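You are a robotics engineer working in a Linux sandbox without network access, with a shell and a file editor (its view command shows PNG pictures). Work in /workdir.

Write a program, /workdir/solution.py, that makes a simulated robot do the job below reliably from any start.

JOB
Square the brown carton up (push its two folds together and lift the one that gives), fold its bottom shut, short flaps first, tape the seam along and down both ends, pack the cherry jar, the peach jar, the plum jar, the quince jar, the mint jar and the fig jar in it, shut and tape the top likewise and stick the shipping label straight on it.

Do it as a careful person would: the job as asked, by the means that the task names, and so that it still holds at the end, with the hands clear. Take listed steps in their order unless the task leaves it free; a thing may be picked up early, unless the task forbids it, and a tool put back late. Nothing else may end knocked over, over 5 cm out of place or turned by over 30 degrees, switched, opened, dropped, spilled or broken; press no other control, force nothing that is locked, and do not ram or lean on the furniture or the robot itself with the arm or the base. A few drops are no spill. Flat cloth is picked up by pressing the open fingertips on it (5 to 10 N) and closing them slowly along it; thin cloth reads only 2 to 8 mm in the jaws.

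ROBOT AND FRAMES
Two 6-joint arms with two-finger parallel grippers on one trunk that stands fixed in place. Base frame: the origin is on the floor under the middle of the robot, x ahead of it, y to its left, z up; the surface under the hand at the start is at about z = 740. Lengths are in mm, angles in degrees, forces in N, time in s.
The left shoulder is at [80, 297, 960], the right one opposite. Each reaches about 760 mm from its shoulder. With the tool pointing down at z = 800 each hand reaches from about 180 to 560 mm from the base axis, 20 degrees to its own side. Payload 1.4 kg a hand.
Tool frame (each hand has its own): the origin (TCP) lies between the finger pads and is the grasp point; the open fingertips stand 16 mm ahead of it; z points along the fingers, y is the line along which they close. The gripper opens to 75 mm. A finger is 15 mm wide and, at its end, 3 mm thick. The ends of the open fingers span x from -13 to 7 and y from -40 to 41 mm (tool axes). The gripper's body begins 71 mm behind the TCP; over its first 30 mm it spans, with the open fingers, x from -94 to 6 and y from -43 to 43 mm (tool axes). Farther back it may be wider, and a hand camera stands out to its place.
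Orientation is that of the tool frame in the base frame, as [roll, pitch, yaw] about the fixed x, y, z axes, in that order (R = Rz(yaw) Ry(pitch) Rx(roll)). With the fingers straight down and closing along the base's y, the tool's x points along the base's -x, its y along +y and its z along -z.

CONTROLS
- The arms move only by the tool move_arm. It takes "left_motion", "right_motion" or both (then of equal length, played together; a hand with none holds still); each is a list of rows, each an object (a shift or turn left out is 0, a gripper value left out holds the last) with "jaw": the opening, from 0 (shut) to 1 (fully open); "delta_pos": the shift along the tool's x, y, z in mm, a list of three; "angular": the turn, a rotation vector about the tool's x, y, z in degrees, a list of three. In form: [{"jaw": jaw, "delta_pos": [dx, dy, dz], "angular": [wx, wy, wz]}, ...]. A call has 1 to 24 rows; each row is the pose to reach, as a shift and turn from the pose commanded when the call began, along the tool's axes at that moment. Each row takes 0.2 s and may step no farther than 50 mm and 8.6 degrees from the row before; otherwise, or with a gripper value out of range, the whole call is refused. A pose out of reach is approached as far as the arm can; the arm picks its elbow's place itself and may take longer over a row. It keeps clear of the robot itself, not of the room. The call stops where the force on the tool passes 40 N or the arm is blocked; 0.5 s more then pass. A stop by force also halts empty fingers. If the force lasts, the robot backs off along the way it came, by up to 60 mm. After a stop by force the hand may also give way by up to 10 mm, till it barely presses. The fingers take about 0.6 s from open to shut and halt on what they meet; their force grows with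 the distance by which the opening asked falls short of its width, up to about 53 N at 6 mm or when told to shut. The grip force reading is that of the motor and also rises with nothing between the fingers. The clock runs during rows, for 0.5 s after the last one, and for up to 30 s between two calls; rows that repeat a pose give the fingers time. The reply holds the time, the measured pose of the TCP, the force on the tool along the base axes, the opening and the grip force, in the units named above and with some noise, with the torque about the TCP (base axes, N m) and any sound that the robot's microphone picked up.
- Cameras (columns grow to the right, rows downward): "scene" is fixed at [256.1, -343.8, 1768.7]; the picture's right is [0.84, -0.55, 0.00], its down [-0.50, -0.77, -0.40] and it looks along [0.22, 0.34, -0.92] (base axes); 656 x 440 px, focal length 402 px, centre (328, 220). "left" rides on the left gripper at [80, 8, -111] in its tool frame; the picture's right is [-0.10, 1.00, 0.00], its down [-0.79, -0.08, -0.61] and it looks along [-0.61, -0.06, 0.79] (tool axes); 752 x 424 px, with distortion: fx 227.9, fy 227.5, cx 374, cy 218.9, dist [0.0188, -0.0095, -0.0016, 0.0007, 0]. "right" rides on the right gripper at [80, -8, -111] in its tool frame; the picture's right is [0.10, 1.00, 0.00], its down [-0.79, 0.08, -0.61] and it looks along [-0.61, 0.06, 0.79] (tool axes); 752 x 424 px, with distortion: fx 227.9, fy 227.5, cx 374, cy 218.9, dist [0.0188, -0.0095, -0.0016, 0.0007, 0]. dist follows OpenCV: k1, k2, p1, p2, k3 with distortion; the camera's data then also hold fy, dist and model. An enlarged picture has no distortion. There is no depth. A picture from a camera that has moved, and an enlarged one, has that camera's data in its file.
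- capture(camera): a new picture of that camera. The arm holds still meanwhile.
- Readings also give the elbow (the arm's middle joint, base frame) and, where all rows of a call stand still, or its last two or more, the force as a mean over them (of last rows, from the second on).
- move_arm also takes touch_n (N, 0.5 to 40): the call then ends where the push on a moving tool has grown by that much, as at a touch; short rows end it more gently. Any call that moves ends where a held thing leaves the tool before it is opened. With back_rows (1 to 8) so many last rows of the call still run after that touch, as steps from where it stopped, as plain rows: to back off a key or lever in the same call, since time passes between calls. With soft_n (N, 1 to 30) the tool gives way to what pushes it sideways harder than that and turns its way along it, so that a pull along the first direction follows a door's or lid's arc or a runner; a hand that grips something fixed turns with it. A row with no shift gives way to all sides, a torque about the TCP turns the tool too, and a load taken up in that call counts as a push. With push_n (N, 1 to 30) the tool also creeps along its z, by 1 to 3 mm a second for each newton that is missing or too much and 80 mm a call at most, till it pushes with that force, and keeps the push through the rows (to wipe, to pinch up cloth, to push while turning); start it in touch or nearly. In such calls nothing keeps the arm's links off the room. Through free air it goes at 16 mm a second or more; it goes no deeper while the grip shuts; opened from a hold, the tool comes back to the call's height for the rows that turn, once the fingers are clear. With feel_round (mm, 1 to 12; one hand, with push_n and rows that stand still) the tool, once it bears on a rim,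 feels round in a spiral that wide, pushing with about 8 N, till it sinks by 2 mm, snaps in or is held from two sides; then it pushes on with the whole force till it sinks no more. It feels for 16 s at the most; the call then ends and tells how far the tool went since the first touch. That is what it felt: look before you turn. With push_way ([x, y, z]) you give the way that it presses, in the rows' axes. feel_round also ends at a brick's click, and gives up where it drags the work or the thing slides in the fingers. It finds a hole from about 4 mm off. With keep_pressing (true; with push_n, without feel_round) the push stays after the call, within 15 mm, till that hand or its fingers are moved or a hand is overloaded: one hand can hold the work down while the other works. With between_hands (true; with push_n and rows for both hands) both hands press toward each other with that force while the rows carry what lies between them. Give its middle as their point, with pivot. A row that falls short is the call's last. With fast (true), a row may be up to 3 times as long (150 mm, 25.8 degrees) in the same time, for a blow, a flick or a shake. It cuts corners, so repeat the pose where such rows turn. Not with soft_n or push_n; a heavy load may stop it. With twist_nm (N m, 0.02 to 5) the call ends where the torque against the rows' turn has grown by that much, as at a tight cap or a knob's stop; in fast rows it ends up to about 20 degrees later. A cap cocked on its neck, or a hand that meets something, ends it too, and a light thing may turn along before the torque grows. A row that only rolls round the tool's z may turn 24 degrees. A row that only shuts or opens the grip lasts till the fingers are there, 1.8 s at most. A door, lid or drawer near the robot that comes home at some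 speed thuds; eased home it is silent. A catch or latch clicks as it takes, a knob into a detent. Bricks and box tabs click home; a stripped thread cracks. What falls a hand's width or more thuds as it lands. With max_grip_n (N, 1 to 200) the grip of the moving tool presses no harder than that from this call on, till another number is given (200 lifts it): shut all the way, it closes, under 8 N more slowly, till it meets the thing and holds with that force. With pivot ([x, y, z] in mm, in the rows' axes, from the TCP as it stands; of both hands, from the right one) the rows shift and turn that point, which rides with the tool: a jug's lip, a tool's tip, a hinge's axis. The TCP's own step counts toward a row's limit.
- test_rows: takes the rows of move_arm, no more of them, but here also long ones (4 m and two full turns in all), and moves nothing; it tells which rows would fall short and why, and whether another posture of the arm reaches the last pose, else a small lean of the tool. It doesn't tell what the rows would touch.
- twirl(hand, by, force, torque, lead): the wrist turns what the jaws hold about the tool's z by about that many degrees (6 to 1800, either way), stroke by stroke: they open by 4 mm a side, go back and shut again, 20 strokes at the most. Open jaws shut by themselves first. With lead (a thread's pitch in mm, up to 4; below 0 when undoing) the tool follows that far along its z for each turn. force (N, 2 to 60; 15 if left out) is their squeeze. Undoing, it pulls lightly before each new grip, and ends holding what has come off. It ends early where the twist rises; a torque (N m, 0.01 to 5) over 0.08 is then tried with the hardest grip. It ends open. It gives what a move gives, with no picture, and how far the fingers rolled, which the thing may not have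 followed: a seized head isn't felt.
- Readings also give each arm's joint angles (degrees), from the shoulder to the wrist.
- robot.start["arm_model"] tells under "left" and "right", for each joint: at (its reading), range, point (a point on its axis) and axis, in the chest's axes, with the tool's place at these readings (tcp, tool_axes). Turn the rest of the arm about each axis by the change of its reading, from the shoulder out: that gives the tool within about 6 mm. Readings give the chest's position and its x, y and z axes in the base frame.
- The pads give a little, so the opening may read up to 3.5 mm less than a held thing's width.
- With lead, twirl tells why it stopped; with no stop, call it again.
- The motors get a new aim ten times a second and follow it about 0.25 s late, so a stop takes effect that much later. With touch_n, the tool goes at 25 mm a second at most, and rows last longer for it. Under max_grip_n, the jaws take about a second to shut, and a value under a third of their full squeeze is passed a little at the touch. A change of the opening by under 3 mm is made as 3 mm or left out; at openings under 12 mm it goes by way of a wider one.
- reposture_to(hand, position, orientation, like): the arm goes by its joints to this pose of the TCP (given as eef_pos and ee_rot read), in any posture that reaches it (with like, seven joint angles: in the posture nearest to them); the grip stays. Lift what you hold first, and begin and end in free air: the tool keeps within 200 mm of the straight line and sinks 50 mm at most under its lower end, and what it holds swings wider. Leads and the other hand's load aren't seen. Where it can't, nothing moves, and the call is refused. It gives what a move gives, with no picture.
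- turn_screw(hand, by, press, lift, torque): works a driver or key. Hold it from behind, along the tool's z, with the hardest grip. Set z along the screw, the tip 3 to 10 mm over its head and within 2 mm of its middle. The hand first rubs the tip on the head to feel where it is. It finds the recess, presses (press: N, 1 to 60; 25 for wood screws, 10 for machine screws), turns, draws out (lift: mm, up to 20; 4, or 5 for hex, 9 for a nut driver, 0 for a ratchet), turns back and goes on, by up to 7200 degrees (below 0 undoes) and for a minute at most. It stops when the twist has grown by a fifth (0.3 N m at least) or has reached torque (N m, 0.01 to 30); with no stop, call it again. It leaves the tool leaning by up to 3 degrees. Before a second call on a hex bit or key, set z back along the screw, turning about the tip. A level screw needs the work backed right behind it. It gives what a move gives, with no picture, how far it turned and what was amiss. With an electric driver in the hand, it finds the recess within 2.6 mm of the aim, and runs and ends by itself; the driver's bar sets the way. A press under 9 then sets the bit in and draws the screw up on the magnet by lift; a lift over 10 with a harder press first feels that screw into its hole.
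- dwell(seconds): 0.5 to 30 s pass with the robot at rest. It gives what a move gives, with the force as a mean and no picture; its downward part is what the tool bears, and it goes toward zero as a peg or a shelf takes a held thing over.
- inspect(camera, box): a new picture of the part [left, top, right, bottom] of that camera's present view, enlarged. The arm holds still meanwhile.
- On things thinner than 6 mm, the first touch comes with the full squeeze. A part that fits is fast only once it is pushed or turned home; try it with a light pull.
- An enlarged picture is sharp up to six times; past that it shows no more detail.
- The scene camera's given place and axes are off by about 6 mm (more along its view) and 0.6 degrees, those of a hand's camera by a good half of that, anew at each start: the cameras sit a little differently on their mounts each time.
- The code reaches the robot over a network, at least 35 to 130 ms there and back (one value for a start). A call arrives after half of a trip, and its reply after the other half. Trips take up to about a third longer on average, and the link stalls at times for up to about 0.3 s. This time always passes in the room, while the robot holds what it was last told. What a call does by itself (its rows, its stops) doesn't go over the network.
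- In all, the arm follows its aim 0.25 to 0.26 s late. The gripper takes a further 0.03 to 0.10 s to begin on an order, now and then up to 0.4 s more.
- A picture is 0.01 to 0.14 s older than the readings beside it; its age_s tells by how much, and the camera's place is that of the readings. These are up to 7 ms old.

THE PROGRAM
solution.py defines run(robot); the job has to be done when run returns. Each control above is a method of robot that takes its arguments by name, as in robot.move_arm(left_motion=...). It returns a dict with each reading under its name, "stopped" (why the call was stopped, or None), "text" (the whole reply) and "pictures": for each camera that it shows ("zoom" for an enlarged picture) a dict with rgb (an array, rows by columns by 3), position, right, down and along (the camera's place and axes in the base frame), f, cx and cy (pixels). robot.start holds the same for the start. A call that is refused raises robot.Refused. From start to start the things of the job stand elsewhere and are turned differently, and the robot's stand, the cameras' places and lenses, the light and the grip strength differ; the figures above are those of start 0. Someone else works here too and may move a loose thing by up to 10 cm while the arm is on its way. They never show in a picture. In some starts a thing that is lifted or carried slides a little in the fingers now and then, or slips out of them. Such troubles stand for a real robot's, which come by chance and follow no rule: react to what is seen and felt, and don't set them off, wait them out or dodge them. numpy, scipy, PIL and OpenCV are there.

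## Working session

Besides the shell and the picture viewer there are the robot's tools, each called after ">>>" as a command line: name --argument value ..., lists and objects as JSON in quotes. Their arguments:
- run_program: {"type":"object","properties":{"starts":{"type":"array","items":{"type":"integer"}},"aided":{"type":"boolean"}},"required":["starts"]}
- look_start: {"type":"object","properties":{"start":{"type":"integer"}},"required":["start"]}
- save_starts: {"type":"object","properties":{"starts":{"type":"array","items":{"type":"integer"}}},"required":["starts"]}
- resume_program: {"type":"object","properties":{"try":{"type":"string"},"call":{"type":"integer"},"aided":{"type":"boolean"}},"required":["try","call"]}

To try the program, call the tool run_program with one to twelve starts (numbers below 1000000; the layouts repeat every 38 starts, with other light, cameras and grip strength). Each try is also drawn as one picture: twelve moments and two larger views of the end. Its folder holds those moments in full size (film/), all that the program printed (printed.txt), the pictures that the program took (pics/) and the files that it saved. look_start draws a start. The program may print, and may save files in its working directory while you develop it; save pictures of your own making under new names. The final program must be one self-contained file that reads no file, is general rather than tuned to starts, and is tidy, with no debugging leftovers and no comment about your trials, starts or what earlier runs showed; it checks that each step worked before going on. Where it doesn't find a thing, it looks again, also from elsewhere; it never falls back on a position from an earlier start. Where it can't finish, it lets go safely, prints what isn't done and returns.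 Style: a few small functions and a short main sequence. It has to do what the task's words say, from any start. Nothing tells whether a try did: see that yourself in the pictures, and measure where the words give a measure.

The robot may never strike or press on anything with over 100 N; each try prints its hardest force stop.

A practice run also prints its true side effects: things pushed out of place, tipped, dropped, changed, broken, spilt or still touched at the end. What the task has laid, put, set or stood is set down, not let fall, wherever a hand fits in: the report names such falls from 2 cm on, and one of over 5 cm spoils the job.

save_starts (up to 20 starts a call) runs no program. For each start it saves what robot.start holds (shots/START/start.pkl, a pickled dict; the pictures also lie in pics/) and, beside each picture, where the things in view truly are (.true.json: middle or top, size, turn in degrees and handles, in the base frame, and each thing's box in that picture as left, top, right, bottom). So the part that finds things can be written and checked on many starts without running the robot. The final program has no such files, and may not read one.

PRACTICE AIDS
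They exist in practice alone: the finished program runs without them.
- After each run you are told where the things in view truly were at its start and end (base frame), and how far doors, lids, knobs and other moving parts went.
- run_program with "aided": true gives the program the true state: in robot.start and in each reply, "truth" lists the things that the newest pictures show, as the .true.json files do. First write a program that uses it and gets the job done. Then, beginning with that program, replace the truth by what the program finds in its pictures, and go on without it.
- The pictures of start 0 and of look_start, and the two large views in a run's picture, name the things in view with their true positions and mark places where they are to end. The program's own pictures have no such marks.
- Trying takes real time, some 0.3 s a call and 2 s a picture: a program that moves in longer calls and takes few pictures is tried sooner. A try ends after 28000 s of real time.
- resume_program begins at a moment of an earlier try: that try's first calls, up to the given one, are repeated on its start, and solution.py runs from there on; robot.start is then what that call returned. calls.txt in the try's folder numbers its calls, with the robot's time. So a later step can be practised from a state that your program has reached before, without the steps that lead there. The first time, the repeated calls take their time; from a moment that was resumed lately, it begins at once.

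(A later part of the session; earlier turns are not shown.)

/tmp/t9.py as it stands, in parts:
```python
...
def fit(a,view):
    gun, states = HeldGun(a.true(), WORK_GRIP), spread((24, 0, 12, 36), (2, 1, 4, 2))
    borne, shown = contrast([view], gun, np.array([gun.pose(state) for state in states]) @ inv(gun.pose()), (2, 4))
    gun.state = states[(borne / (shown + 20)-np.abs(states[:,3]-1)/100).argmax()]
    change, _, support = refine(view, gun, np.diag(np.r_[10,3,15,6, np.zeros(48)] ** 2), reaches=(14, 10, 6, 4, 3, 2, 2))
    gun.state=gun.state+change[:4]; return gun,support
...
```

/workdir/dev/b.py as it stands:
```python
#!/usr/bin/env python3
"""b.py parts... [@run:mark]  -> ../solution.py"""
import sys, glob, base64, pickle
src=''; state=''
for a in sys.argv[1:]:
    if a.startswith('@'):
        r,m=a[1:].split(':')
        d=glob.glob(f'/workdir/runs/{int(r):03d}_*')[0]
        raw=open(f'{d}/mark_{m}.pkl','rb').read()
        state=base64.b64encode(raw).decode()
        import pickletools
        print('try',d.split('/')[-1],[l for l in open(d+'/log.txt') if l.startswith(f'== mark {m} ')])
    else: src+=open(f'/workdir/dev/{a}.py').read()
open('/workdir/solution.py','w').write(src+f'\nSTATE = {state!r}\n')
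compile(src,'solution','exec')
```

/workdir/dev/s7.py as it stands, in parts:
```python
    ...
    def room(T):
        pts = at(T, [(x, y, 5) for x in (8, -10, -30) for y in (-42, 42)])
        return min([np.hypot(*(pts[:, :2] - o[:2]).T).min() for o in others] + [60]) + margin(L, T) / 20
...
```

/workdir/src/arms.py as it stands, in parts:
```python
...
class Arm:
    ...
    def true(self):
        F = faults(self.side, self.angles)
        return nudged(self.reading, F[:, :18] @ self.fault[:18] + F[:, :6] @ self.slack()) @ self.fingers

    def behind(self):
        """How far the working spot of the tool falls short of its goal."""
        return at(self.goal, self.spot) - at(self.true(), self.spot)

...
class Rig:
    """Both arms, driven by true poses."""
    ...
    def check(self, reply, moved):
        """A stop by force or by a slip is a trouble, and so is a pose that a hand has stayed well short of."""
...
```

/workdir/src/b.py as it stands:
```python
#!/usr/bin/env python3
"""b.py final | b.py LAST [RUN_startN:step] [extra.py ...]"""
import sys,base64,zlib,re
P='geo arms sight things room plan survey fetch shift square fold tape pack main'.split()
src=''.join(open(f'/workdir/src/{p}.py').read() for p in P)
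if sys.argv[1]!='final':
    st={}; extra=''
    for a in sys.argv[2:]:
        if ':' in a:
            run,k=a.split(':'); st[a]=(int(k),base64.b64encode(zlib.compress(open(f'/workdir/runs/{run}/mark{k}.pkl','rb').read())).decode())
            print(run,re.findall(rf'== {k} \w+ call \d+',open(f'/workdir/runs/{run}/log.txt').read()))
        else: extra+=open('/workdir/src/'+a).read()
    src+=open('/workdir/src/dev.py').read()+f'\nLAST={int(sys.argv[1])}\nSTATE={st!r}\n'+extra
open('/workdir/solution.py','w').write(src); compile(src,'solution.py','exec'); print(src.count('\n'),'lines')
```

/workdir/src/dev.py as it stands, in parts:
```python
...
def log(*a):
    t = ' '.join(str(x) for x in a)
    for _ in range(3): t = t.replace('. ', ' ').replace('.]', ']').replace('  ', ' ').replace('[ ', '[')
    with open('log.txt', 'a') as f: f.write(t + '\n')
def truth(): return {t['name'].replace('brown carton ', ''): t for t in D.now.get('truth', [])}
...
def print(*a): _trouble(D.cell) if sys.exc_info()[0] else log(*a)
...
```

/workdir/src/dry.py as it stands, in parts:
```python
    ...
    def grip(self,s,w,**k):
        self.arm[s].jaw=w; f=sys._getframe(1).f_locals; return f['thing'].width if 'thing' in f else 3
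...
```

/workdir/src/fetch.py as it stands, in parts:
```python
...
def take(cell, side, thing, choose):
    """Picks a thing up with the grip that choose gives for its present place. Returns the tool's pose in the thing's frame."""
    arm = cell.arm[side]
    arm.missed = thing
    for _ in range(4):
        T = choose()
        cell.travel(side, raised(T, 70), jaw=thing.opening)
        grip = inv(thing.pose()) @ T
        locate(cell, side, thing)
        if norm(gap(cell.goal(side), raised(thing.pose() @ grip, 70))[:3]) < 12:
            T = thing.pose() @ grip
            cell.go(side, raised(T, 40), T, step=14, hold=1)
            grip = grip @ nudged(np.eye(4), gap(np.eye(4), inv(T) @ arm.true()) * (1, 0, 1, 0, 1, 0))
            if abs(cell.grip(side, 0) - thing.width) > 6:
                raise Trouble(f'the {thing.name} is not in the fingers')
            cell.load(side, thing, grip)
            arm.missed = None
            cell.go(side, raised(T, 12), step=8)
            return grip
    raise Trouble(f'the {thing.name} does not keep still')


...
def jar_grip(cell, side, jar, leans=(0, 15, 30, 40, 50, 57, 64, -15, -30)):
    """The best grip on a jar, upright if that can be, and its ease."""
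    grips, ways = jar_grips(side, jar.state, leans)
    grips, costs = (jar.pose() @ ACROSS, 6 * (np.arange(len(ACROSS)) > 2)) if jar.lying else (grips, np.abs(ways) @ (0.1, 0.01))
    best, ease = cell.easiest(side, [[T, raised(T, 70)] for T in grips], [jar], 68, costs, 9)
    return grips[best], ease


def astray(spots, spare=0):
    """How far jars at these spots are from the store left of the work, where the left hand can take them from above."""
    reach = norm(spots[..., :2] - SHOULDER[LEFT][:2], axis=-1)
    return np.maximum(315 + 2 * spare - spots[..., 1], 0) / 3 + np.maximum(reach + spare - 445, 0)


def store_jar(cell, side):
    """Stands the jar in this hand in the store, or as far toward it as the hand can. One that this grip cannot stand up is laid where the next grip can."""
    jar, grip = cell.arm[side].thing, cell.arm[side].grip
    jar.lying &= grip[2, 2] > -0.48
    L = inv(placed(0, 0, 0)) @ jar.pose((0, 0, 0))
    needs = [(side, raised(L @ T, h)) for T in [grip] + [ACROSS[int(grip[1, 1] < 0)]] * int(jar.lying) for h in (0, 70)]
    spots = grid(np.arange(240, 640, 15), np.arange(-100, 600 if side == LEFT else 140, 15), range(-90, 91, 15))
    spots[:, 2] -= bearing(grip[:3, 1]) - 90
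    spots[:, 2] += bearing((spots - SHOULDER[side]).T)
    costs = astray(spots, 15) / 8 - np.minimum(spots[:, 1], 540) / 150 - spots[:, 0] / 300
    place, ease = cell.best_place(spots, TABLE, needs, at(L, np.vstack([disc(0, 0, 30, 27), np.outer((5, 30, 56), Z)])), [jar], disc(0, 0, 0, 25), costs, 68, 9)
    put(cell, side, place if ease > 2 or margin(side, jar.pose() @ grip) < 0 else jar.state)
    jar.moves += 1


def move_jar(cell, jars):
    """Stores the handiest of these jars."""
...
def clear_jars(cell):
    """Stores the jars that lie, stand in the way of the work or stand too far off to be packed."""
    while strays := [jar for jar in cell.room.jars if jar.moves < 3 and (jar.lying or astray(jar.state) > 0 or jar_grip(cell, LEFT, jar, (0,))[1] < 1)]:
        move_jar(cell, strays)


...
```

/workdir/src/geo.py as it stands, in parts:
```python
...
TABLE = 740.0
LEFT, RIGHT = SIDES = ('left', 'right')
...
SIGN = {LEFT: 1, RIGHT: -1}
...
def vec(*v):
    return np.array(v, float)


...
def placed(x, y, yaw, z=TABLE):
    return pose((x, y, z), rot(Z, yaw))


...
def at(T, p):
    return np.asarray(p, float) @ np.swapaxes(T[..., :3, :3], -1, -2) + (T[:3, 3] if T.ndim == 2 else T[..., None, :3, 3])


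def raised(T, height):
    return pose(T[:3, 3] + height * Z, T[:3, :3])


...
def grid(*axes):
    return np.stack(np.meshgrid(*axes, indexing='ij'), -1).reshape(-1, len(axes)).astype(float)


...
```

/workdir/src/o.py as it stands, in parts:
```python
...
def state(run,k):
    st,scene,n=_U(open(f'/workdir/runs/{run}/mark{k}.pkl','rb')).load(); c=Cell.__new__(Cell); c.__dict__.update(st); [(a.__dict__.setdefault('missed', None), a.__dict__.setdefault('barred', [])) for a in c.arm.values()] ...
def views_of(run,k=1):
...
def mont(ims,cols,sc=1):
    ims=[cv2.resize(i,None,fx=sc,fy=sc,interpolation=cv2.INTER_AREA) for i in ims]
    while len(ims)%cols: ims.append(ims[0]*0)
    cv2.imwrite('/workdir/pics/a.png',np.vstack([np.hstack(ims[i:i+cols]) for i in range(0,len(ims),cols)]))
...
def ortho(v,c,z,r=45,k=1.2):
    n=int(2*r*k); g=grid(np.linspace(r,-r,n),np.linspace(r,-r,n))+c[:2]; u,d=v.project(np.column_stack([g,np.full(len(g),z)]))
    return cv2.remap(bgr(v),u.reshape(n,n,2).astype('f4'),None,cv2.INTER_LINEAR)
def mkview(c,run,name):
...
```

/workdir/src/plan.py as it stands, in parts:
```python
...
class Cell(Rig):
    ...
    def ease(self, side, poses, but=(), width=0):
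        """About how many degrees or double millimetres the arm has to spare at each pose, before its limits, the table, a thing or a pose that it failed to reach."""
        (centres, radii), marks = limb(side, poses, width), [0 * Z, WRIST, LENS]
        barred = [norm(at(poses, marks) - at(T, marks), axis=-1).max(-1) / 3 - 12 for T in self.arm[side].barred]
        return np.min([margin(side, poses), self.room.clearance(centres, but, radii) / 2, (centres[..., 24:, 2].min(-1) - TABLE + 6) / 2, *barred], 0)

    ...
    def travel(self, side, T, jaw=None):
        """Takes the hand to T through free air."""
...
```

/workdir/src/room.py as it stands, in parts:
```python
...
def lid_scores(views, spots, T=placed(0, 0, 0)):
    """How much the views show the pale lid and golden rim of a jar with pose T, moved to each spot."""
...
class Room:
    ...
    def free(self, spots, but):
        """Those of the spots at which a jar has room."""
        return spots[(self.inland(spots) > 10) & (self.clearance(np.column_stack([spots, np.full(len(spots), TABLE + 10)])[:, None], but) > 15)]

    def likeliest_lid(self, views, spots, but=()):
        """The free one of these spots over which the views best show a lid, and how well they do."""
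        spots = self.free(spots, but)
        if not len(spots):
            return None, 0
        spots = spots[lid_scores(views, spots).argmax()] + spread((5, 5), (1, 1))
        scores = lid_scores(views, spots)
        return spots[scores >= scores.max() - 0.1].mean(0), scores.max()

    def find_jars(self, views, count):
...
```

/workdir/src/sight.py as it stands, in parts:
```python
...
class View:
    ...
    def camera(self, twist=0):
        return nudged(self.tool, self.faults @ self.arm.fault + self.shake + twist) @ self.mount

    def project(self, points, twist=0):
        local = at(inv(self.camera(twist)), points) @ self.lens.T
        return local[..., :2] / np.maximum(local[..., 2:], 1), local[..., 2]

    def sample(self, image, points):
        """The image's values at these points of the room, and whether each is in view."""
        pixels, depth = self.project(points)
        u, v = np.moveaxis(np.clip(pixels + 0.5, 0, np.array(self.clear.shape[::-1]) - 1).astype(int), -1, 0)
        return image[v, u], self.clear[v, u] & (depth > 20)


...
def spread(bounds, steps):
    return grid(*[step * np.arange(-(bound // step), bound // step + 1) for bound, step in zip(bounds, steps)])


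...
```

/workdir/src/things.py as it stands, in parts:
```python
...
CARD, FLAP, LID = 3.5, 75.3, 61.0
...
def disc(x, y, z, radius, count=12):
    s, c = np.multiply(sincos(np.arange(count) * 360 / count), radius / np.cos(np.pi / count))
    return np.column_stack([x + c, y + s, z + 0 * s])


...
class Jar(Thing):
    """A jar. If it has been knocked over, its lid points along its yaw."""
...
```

```bash
cd /workdir/src && cat > /tmp/t.py <<'E'
from o import *
run='123_start77'
c=state(run,99); r=c.room; j=r.jars[-1]; print(j.lying)
names=[f[f.rindex('/')+1:-5] for f in sorted(glob.glob(f'/workdir/runs/{run}/pics/3[6-9]?_left.json')+glob.glob(f'/workdir/runs/{run}/pics/41?_left.json'))]
ims=[]
for n in names:
    v=mkview(c,run,n); spots=vec(723,121)+spread((24,24),(2,2)); s=lid_scores([v],spots); k=s.argmax(); top=vec(*spots[k],TABLE+LID)
    ring=disc(0,0,0,1); ray=v.camera()[:3,3]-top
    (inner,_),(rim,_)=[v.sample(v.rgb,top+rr*ring) for rr in (11,21)]
    print(n,spots[k],round(s[k],2),'d',norm(ray).round(),'cos %.2f'%(ray[2]/norm(ray)),inner.mean(0).round(),rim.mean(0).round())
    ims.append(ortho(v,vec(723,121,0),TABLE+LID,45,2))
mont(ims,6)
E
OMP_NUM_THREADS=1 python3 - < /tmp/t.py; grep -n "class View" -A48 sight.py
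```

```text
True
365_left [699.  97.] 0.0 d 424.0 cos 0.42 [104. 103. 106.] [101. 104. 108.]
378_left [699.  97.] 0.06 d 137.0 cos 0.32 [128. 119. 116.] [112.  93.  80.]
381_left [705. 119.] 0.14 d 135.0 cos 0.30 [150. 143. 130.] [124. 109.  88.]
383_left [713. 109.] 0.17 d 163.0 cos 0.37 [155. 145. 136.] [135. 119. 100.]
385_left [731. 105.] 0.1 d 163.0 cos 0.25 [166. 158. 154.] [140. 119. 105.]
393_left [725. 131.] 0.78 d 242.0 cos 0.63 [178. 180. 168.] [127. 112.  66.]
395_left [709. 125.] 0.59 d 274.0 cos 0.54 [174. 175. 166.] [121. 107.  72.]
397_left [699. 111.] 0.0 d 296.0 cos 0.50 [125. 113.  80.] [103. 111.  91.]
410_left [721. 131.] 0.7 d 262.0 cos 0.60 [172. 172. 162.] [129. 114.  74.]
412_left [719. 133.] 0.73 d 259.0 cos 0.60 [159. 161. 148.] [118. 105.  66.]
414_left [711. 123.] 0.61 d 256.0 cos 0.58 [159. 161. 150.] [116. 105.  68.]
416_left [725. 123.] 0.18 d 647.0 cos 0.49 [214. 212. 203.] [168. 155. 123.]
16:class View:
17-    """A hand camera's picture, undistorted and evenly bright, and where it was taken from."""
18-
19-    def __init__(self, arm, other, picture):
20-        self.arm, self.faults, self.shake = arm, faults(arm.side, arm.angles), np.zeros(6)
21-        self.tool = nudged(arm.reading, self.faults[:, :6] @ arm.slack())
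22-        axes = frame(picture['along'], picture['right'])
23-        self.mount = inv(arm.reading) @ pose(picture['position'], axes)
24-        self.lens = np.array([[picture['f'], 0, picture['cx']], [0, picture.get('fy', picture['f']), picture['cy']], [0, 0, 1]])
25-        maps = cv2.initUndistortRectifyMap(self.lens, picture.get('dist'), None, self.lens, picture['rgb'].shape[1::-1], cv2.CV_32F)
26-        rgb = cv2.GaussianBlur(cv2.remap(picture['rgb'].astype('f4'), *maps, cv2.INTER_CUBIC, borderMode=cv2.BORDER_REPLICATE), (0, 0), 0.6)
27-        self.clear = self.unhidden(rgb.shape[:2], other)
28-        self.rgb = rgb * np.float32(105 / rgb.mean())
29-
30-    def unhidden(self, shape, other):
31-        """Which pixels neither the hand's own parts, a jar in it nor the other hand cover."""
32-        own = [at(self.camera() @ inv(self.mount), part) for part in hand_parts(self.arm.width)[:3] + [self.arm.load] * isinstance(self.arm.thing, Jar)]
33-        hidden = np.zeros(shape, np.uint8)
34-        for part in own + [at(other.true(), part) for part in hand_parts(other.width)]:
35-            pixels, depth = self.project(part)
36-            if (depth > 20).sum() > 2:
37-                cv2.fillConvexPoly(hidden, cv2.convexHull(pixels[depth > 20].astype(np.int32)), 1)
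38-        hidden[[0, -1]] = hidden[:, [0, -1]] = 1
39-        return cv2.dilate(hidden, np.ones((9, 9))) == 0
40-
41-    def camera(self, twist=0):
42-        return nudged(self.tool, self.faults @ self.arm.fault + self.shake + twist) @ self.mount
43-
44-    def project(self, points, twist=0):
45-        local = at(inv(self.camera(twist)), points) @ self.lens.T
46-        return local[..., :2] / np.maximum(local[..., 2:], 1), local[..., 2]
47-
48-    def sample(self, image, points):
49-        """The image's values at these points of the room, and whether each is in view."""
50-        pixels, depth = self.project(points)
51-        u, v = np.moveaxis(np.clip(pixels + 0.5, 0, np.array(self.clear.shape[::-1]) - 1).astype(int), -1, 0)
52-        return image[v, u], self.clear[v, u] & (depth > 20)
53-
54-
55-def tint(view, colour):
56-    """A map of the view from -1 (surely not this colour) to 1 (surely so)."""
57-    r, g, b = view.rgb.transpose(2, 0, 1)
58-    total = r + g + b + 20
59-    warm, red = (r - b) / total, (r - g) / total
60-    scores = {'card': lambda: np.minimum((warm - 0.03) / 0.04, (0.2 - red) / 0.04), 'red': lambda: ((r - 2 * g + b) / total - 0.12) / 0.08,
61-              'white': lambda: (view.rgb.min(2) - 125) / 45, 'teal': lambda: np.minimum((-warm - 0.04) / 0.03, (-red - 0.045) / 0.025),
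62-              'jar': lambda: np.maximum(r - 0.85 * np.minimum(g, b), g - b - 0.12 * total) / total / 0.04,
63-              'gold': lambda: 1 - np.abs(cv2.cvtColor(view.rgb, cv2.COLOR_RGB2HSV)[..., 0] - 46) / 15}
64-    return np.clip(scores[colour](), -1, 1)
```

View /workdir/pics/a.png

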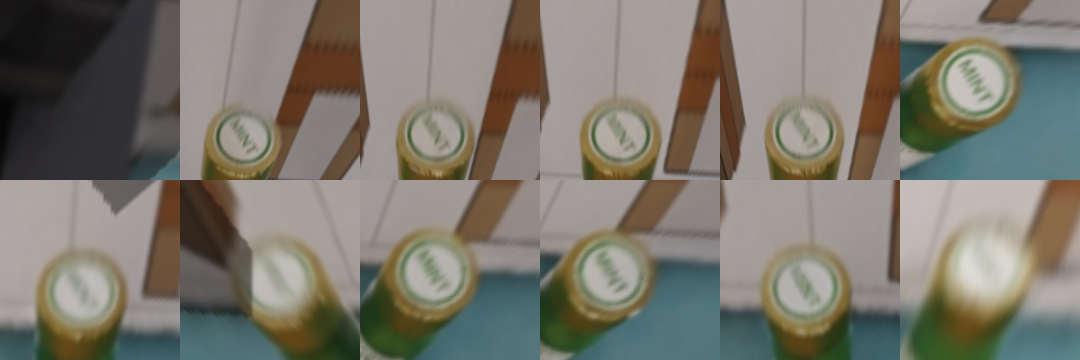

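```bash
cd /workdir/src && sed -n 1,15p sight.py; sed -n 175,197p geo.py; grep -n "^FINGER\|^FAULT\|^CAMERA\|^LENS" -A1 geo.py sight.py | cut -c1-260; cat > /tmp/t.py <<'E'
from o import *
from multiprocessing import Pool
def one(run):
    c=state(run,1); out=[]; ims=[]
    for side in SIDES:
        fs=sorted(glob.glob(f'/workdir/runs/{run}/pics/0*_{side}.json'))[1:12]
        vs=[mkview(c,run,f[f.rindex('/')+1:-5]) for f in fs]
        g=np.percentile([v.rgb.mean(2) for v in vs],70,axis=0).astype('f4'); v=vs[0]; a=c.arm[side]
        T=a.true(); 
        # sample on a plane through the finger ridge
        pts=grid(np.arange(-20,24,.5),np.arange(-25,25.1,.25)); P=at(T,np.column_stack([np.full(len(pts),0.),pts[:,1],pts[:,0]]))
        v=vs[-1]; u,_=v.project(P); im=cv2.remap(g,u.reshape(88,-1,2).astype('f4'),None,cv2.INTER_LINEAR)
        dark=np.clip((75-im)/25,0,1); y=np.arange(-25,25.1,.25)
        cs=[(dark[r]*y).sum()/dark[r].sum() for r in (30,40,50,60)]; tip=-20+.5*np.flatnonzero(dark.sum(1)>6).max()
        out.append((np.round(cs,1).tolist(),tip,a.fault[18:21].round(1).tolist())); ims.append(np.clip(im*2,0,255).astype(np.uint8))
    return run,out,np.hstack(ims)
runs=[r[14:] for r in sorted(glob.glob('/workdir/runs/12[23]_start*'))]
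res=[one(r) for r in runs]
for r,o,_ in res: print(r[9:],*o)
mont([x[2] for x in res],3)
E
OMP_NUM_THREADS=4 python3 - < /tmp/t.py
```

```text
# ---------------------------------------------------------------- seeing

JITTER = vec(1, 1, 1, 0.25, 0.25, 0.25)
# Finger and body of a hand as corners in tool axes; a finger's y counts from its pad.
FINGER = np.array([(x, y, z) for x, t, z in ((7, 3, 16), (-11, 3, 16), (9, 9, -12), (-45, 9, -20), (9, 24, -55), (-90, 24, -55)) for y in (0, t)], float)
PALM = np.vstack([grid((-94, 7), (-44, 44), (-62, -90)), grid((-75, -13), (-32, 32), (-190,))])
CAMERA = grid((62, 108), (-24, 24), (-105, -150))


def hand_parts(width):
    return [(FINGER + (0, width / 2, 0)) * (1, k, 1) for k in (1, -1)] + [PALM, CAMERA]


def faults(side, q):
    """How each fault shifts and turns the tool (6 x 24); the first six are the joints' own turns."""
    P, A, T = chain(side, q)

    def spin(axis, centre):
        return np.r_[np.radians(np.cross(axis, T[:3, 3] - centre)), axis]

    def slide(axis):
        return np.r_[axis, 0, 0, 0]

    masses = [(1.45, (P[1] + P[2]) / 2), (1.0, (P[2] + P[3]) / 2), (0.45, 0.3 * P[3] + 0.7 * P[4]), (0.4, P[5]), (0.7, at(T, (-35, 0, -90)))]
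    turns = [spin(a, c) for a, c in zip(A, P)]
    sags = [turns[j] * sum(A[j] @ np.cross(c - P[j], -0.00981 * m * Z) for m, c in masses[j - 1:]) for j in (1, 2, 3, 4)]
    mounting = [slide(a) for a in (X, Y, Z)] + [spin(a, P[0]) for a in (X, Y)]
    lengths = [slide(unit(P[j + 1] - P[j])) for j in (1, 2, 3)]
    camera = [slide(a) for a in T[:3, :3].T] + [spin(a, at(T, LENS)) for a in T[:3, :3].T]
    return np.array(turns + sags + mounting + lengths + camera).T


def gaze(target, azimuth, dip, spin=0, distance=380):
    """The tool's pose from which its camera sees the target clear of the fingers, looking along azimuth and down by dip."""
    R = rot(Z, azimuth) @ rot(Y, dip - 90) @ DOWN @ rot(Z, spin)
    return held(target - distance * R[:, 2], R @ rot(Y, 15), LENS)
geo.py:120:FAULT_MEAN = vec(0, 0, -.4, 0, .2, 0, .04, .07, .6, .35, *[0] * 5, -.5, -.8, 0, 0, 0, 1, 0, 0, 0)
geo.py:121:FAULT_SPREAD = vec(.8, .8, 1, 2.2, 1.4, 2.8, .05, .12, .35, .3, 5, 4, 3, .3, .3, 1.6, 1.6, 1.5, 3.4, 2.6, 3.6, .35, .3, .3)
geo.py-122-
--
sight.py:7:FINGER = np.array([(x, y, z) for x, t, z in ((7, 3, 16), (-11, 3, 16), (9, 9, -12), (-45, 9, -20), (9, 24, -55), (-90, 24, -55)) for y in (0, t)], float)
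sight.py-8-PALM = np.vstack([grid((-94, 7), (-44, 44), (-62, -90)), grid((-75, -13), (-32, 32), (-190,))])
sight.py:9:CAMERA = grid((62, 108), (-24, 24), (-105, -150))
sight.py-10-
61 ([-1.0, -0.9, -0.9, -0.8], np.float64(23.5), [-4.4, 3.7, 11.3]) ([1.5, 1.5, 1.6, 1.5], np.float64(23.5), [3.1, -0.9, -5.8])
62 ([-2.6, -2.6, -2.5, -2.5], np.float64(23.5), [1.3, 0.9, 4.6]) ([1.6, 1.6, 1.6, 1.5], np.float64(23.5), [-0.1, -2.2, -0.3])
63 ([-5.4, -5.4, -5.4, -5.4], np.float64(23.5), [3.6, -3.5, 4.6]) ([2.0, 1.9, 1.9, 1.9], np.float64(23.5), [-0.7, -2.3, -0.6])
64 ([-2.0, -2.0, -2.0, -2.0], np.float64(23.5), [-4.2, -1.1, 0.4]) ([3.9, 3.9, 4.0, 4.0], np.float64(23.5), [-0.0, -1.7, -0.3])
65 ([-2.7, -2.7, -2.6, -2.6], np.float64(23.5), [1.5, -2.0, 5.4]) ([1.5, 1.5, 1.5, 1.5], np.float64(23.5), [0.2, 0.0, 2.2])
66 ([-2.8, -2.8, -2.7, -2.7], np.float64(23.5), [-2.3, 1.2, 2.8]) ([2.0, 2.0, 1.9, 1.8], np.float64(23.5), [1.1, 1.7, 4.6])
67 ([-2.2, -2.2, -2.2, -2.1], np.float64(23.5), [-1.5, -0.8, 6.8]) ([1.9, 1.8, 1.8, 1.8], np.float64(23.5), [-1.8, 0.1, 0.6])
68 ([-2.2, -2.2, -2.2, -2.1], np.float64(23.5), [-0.5, -0.1, 4.3]) ([3.7, 3.6, 3.6, 3.6], np.float64(23.5), [3.9, 1.0, -3.7])
69 ([-4.7, -4.7, -4.7, -4.7], np.float64(23.5), [-8.9, 1.5, 9.6]) ([3.1, 3.1, 3.0, 3.1], np.float64(23.5), [-5.0, 4.0, 4.3])
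70 ([-2.7, -2.6, -2.6, -2.6], np.float64(23.5), [-4.9, -2.0, 2.4]) ([3.4, 3.3, 3.3, 3.4], np.float64(23.5), [-1.3, -0.1, 0.5])
71 ([-6.5, -6.3, -6.2, -6.3], np.float64(23.5), [-5.5, -1.0, 11.7]) ([2.0, 1.8, 1.8, 1.9], np.float64(23.5), [1.8, 0.4, 2.5])
72 ([-3.8, -3.8, -3.8, -3.8], np.float64(23.5), [0.8, -0.1, 7.7]) ([2.3, 2.3, 2.3, 2.3], np.float64(23.5), [-2.6, -0.7, -3.5])
73 ([-2.0, -1.9, -2.0, -2.0], np.float64(23.5), [-1.3, 0.9, 2.4]) ([3.6, 3.6, 3.7, 3.7], np.float64(23.0), [-1.2, 1.5, 3.9])
74 ([-5.2, -5.2, -5.2, -5.2], np.float64(23.5), [3.2, 0.1, -0.7]) ([1.1, 1.1, 1.1, 1.1], np.float64(23.5), [3.1, 3.3, 1.6])
75 ([-2.9, -2.9, -2.9, -2.9], np.float64(23.5), [-0.6, -2.1, 7.7]) ([1.9, 1.9, 1.9, 1.8], np.float64(23.5), [-0.6, 3.4, 0.5])
76 ([-2.7, -2.8, -2.7, -2.7], np.float64(23.5), [3.1, -1.6, 4.3]) ([3.9, 3.9, 3.9, 3.9], np.float64(22.0), [-0.9, -3.1, 6.3])
77 ([-2.9, -2.9, -2.9, -2.9], np.float64(23.5), [11.0, 0.2, -2.2]) ([2.4, 2.4, 2.4, 2.4], np.float64(23.5), [-8.4, 0.3, 11.6])
78 ([-4.7, -4.7, -4.6, -4.6], np.float64(23.5), [-5.2, -2.3, 7.8]) ([1.7, 1.6, 1.5, 1.4], np.float64(23.5), [-3.8, -0.5, 4.0])
79 ([-4.8, -4.8, -4.7, -4.7], np.float64(23.5), [-3.8, -3.7, 8.6]) ([2.4, 2.4, 2.3, 2.4], np.float64(23.5), [1.6, 2.8, 0.8])
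80 ([-1.6, -1.5, -1.5, -1.5], np.float64(23.5), [-4.6, 0.0, 8.3]) ([3.5, 3.5, 3.5, 3.6], np.float64(23.5), [4.9, 4.5, 1.1])
81 ([-2.2, -2.2, -2.2, -2.2], np.float64(23.5), [-2.8, -0.3, 4.0]) ([1.4, 1.3, 1.4, 1.3], np.float64(23.5), [4.1, -1.4, 0.1])
82 ([-2.8, -2.8, -2.9, -2.8], np.float64(23.5), [-1.9, -2.8, 9.3]) ([1.5, 1.4, 1.5, 1.4], np.float64(23.5), [1.3, 1.6, 0.2])
83 ([-4.0, -4.0, -3.9, -3.9], np.float64(23.5), [-1.4, 0.8, 5.2]) ([3.7, 3.7, 3.6, 3.6], np.float64(23.5), [5.6, 0.9, 1.3])
84 ([-1.1, -1.2, -1.1, -1.1], np.float64(23.5), [-2.1, -2.4, 6.3]) ([2.4, 2.4, 2.4, 2.3], np.float64(23.5), [1.0, 1.2, 2.9])
```

View /workdir/pics/a.png

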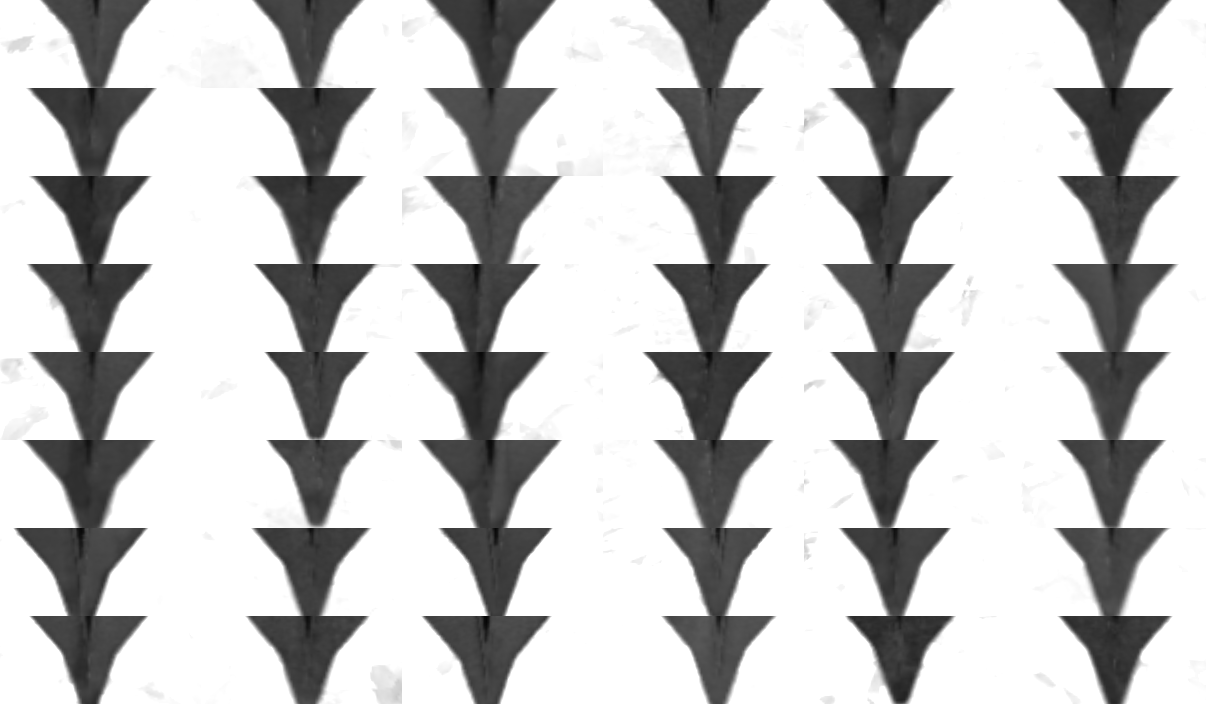

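```bash
cd /workdir; grep -n "^SIGN" src/geo.py; for r in runs/*/solution.py; do grep -q "1.8 \* SIGN" $r && { echo first $r; break; }; done; grep -h "self.fingers *=\|fingers = \|\.fingers = " runs/*/solution.py | sort | uniq -c | cut -c1-220; grep -h "gun in hand" runs/12[23]*/log.txt | awk '{print $(NF-1)}' | sort -n | uniq -c | tr '\n' ';'
```

```text
16:SIGN = {LEFT: 1, RIGHT: -1}
first runs/059_start0/solution.py
    191         self.side, self.fault, self.jaw, self.fingers = side, FAULT_MEAN, 75.0, pose((0, 1.8 * SIGN[side], -1))
      1 -43;      1 -42;      1 -39;      1 -38;      2 -37;      4 -35;      3 -33;      5 -32;      3 -30;      5 -29;      7 -28;     13 -27;      9 -26;      5 -25;      9 -24;      3 -23;      4 -22;      4 -21;      2 -20;      1 -19;      2 -18;      1 -17;      1 -16;      1 -15;
```

```bash
cd /workdir/src
./e <<'E'
sub('room.py','''        """The free one of these spots over which the views best show a lid, and how well they do."""
        spots = self.free(spots, but)
        if not len(spots):
            return None, 0
        spots = spots[lid_scores(views, spots).argmax()] + spread((5, 5), (1, 1))
        scores = lid_scores(views, spots)
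        return spots[scores >= scores.max() - 0.1].mean(0), scores.max()
''','''        """The free one of these spots over which the views best show a lid, and how well they do. A stretched arm may misjudge the lid's height."""
        spots, best = self.free(spots, but), (None, -1)
        for rise in (0, -5, 5, -10):
            if len(spots) and best[1] < 0.5:
                T = placed(0, 0, 0, TABLE + rise)
                near = spots[lid_scores(views, spots, T).argmax()] + spread((5, 5), (1, 1))
                scores = lid_scores(views, near, T) - abs(rise) / 100
                best = max(best, (near[scores >= scores.max() - 0.1].mean(0), scores.max()), key=lambda fit: fit[1])
        return best
''')
sub('fetch.py','''        cell.travel(side, raised(T, 70), jaw=thing.opening)
''','''        cell.travel(side, raised(T, 70), jaw=thing.opening + np.clip(2 * cell.ease(side, T, [thing], thing.opening) - 9, 0, 7))
''')
sub('fetch.py','''            if abs(cell.grip(side, 0) - thing.width) > 6:''','''            if arm.behind()[2] < -12 or abs(cell.grip(side, 0) - thing.width) > 6:''')
sub('fetch.py','''def store_jar(cell, side):''','''def crowding(room, spots):
    """How far jars at these spots are inside the room that the fingers need round a fallen jar."""
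    return sum(np.maximum(95 - norm(spots[..., :2] - jar.state[:2], axis=-1), 0) for jar in room.jars if jar.lying and jar not in room.lifted)


def store_jar(cell, side):''')
sub('fetch.py','''    costs = astray(spots, 15) / 8 - np''','''    costs = astray(spots, 15) / 8 + crowding(cell.room, spots) - np''')
sub('fetch.py','''    """Stores the jars that lie, stand in the way of the work or stand too far off to be packed."""
    while strays := [jar for jar in cell.room.jars if jar.moves < 3 and (jar.lying or astray(jar.state) > 0 or jar_grip(cell, LEFT, jar, (0,))[1] < 1)]:
        move_jar(cell, strays)''','''    """Stores the jars that lie, stand in the way or stand too far off to be packed."""
    def stray(jar):
        return astray(jar.state) + crowding(cell.room, jar.state) > 0 or jar_grip(cell, LEFT, jar, (0,))[1] < 1

    while strays := [jar for jar in cell.room.jars if jar.moves < 3 and stray(jar)]:
        move_jar(cell, strays)''')
E
grep -n "^def placed" -A3 geo.py
cat > /tmp/t.py <<'E'
from o import *
run='123_start77'
c=state(run,99); r=c.room; j=r.jars[-1]; j.lying=False
V=lambda *ns:[mkview(c,run,f'{n}_left') for n in ns]
for ns in ((378,),(381,),(383,),(385,),(393,395,397),(410,412,414)):
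    for rad in (12,140):
        s,sc=r.likeliest_lid(V(*ns),vec(723,124)+spread((rad,rad),(3,3)),[j]); print(ns,rad,s,round(sc,2),end=' | ')
    print()
for run in ('123_start77','123_start79','123_start81','123_start78','122_start61','122_start69'):
    c,vs=views_of(run); vs=vs[:24]; r=c.room; old=[j.state[:2].round().tolist() for j in r.jars]; r.jars=[]; t=time.time(); o=[]
    for k in range(7):
        s,sc=r.likeliest_lid(vs,r.SPOTS); r.jars.append(Jar((*s,0))); o.append((*s.round().astype(int).tolist(),round(float(sc),2)))
    print(run,o,round(time.time()-t),'\n    ',old)
E
OMP_NUM_THREADS=4 python3 - < /tmp/t.py
```

```text
73:def placed(x, y, yaw, z=TABLE):
74-    return pose((x, y, z), rot(Z, yaw))
75-
76-
(378,) 12 [718.7 123.5] 0.53 | (378,) 140 [718.7 123.5] 0.53 | 
(381,) 12 [710.5 125.8] 0.47 | (381,) 140 [710.5 125.8] 0.47 | 
(383,) 12 [708.5 125. ] 0.57 | (383,) 140 [708.5 125. ] 0.57 | 
(385,) 12 [713.3 123.7] 0.46 | (385,) 140 [713.3 123.7] 0.46 | 
(393, 395, 397) 12 [722.3 135.1] 0.5 | (393, 395, 397) 140 [722.3 135.1] 0.5 | 
(410, 412, 414) 12 [724.  125.6] 0.64 | (410, 412, 414) 140 [724.  125.6] 0.64 | 
123_start77 [(419, 517, 0.78), (556, 446, 0.71), (505, 345, 0.57), (665, 488, 0.41), (726, 124, 0.39), (688, 382, 0.36), (355, 679, 0.04)] 30 
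     [[422.0, 514.0], [559.0, 441.0], [507.0, 341.0], [669.0, 479.0], [690.0, 373.0], [723.0, 124.0]]
123_start79 [(515, 274, 0.61), (413, 377, 0.65), (453, 452, 0.64), (657, 300, 0.54), (351, 230, 0.5), (435, 300, 0.47), (280, -370, 0.02)] 28 
     [[413.0, 375.0], [434.0, 301.0], [452.0, 451.0], [655.0, 298.0], [515.0, 273.0], [351.0, 226.0]]
123_start81 [(531, 231, 0.71), (663, 110, 0.57), (691, 215, 0.56), (706, 354, 0.52), (571, 332, 0.5), (451, 338, 0.38), (705, 40, 0.04)] 27 
     [[530.0, 230.0], [569.0, 332.0], [661.0, 110.0], [688.0, 214.0], [703.0, 352.0], [452.0, 337.0]]
123_start78 [(481, 311, 0.66), (458, 224, 0.8), (634, 228, 0.62), (476, 461, 0.63), (653, 140, 0.53), (645, 340, 0.52), (696, 40, 0.04)] 21 
     [[477.0, 460.0], [481.0, 311.0], [458.0, 224.0], [654.0, 140.0], [632.0, 228.0], [642.0, 339.0]]
122_start61 [(267, 350, 0.91), (346, 466, 0.69), (501, 375, 0.72), (551, 229, 0.67), (469, 271, 0.69), (378, 230, 0.81), (745, 550, 0.06)] 24 
     [[269.0, 348.0], [378.0, 229.0], [501.0, 373.0], [468.0, 271.0], [350.0, 463.0], [549.0, 228.0]]
122_start69 [(579, 211, 0.58), (305, 239, 0.53), (449, 368, 0.47), (557, 429, 0.48), (400, 236, 0.42), (662, 317, 0.44), (270, 486, 0.02)] 49 
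     [[403.0, 237.0], [552.0, 426.0], [451.0, 368.0], [578.0, 209.0], [661.0, 315.0], [307.0, 243.0]]
```

```bash
cd /workdir/src && cat > g1.py <<'E'
_grip = Rig.grip
def _g(self, side, width, **o):
    a = self.arm[side]; on = width == 0 and isinstance(a.missed, Jar)
    def near(): 
        js = [vec(*v['centre']) for k, v in truth().items() if k.endswith('jar') and 'centre' in v]
        return min(js, key=lambda p: norm(p - a.true()[:3, 3])) if js else None
    p = near() if on else None; b = a.behind(); w = a.width
    r = _grip(self, side, width, **o)
    if p is not None: R = a.true()[:3, :3]; log('   shove', ((near() - p) @ R).round(1), 'behind', (b @ R).round(1), 'open', w, 'w', r)
    return r
Rig.grip = _g
E
./b.py 1 w.py g1.py
```

```text
2405 lines
```

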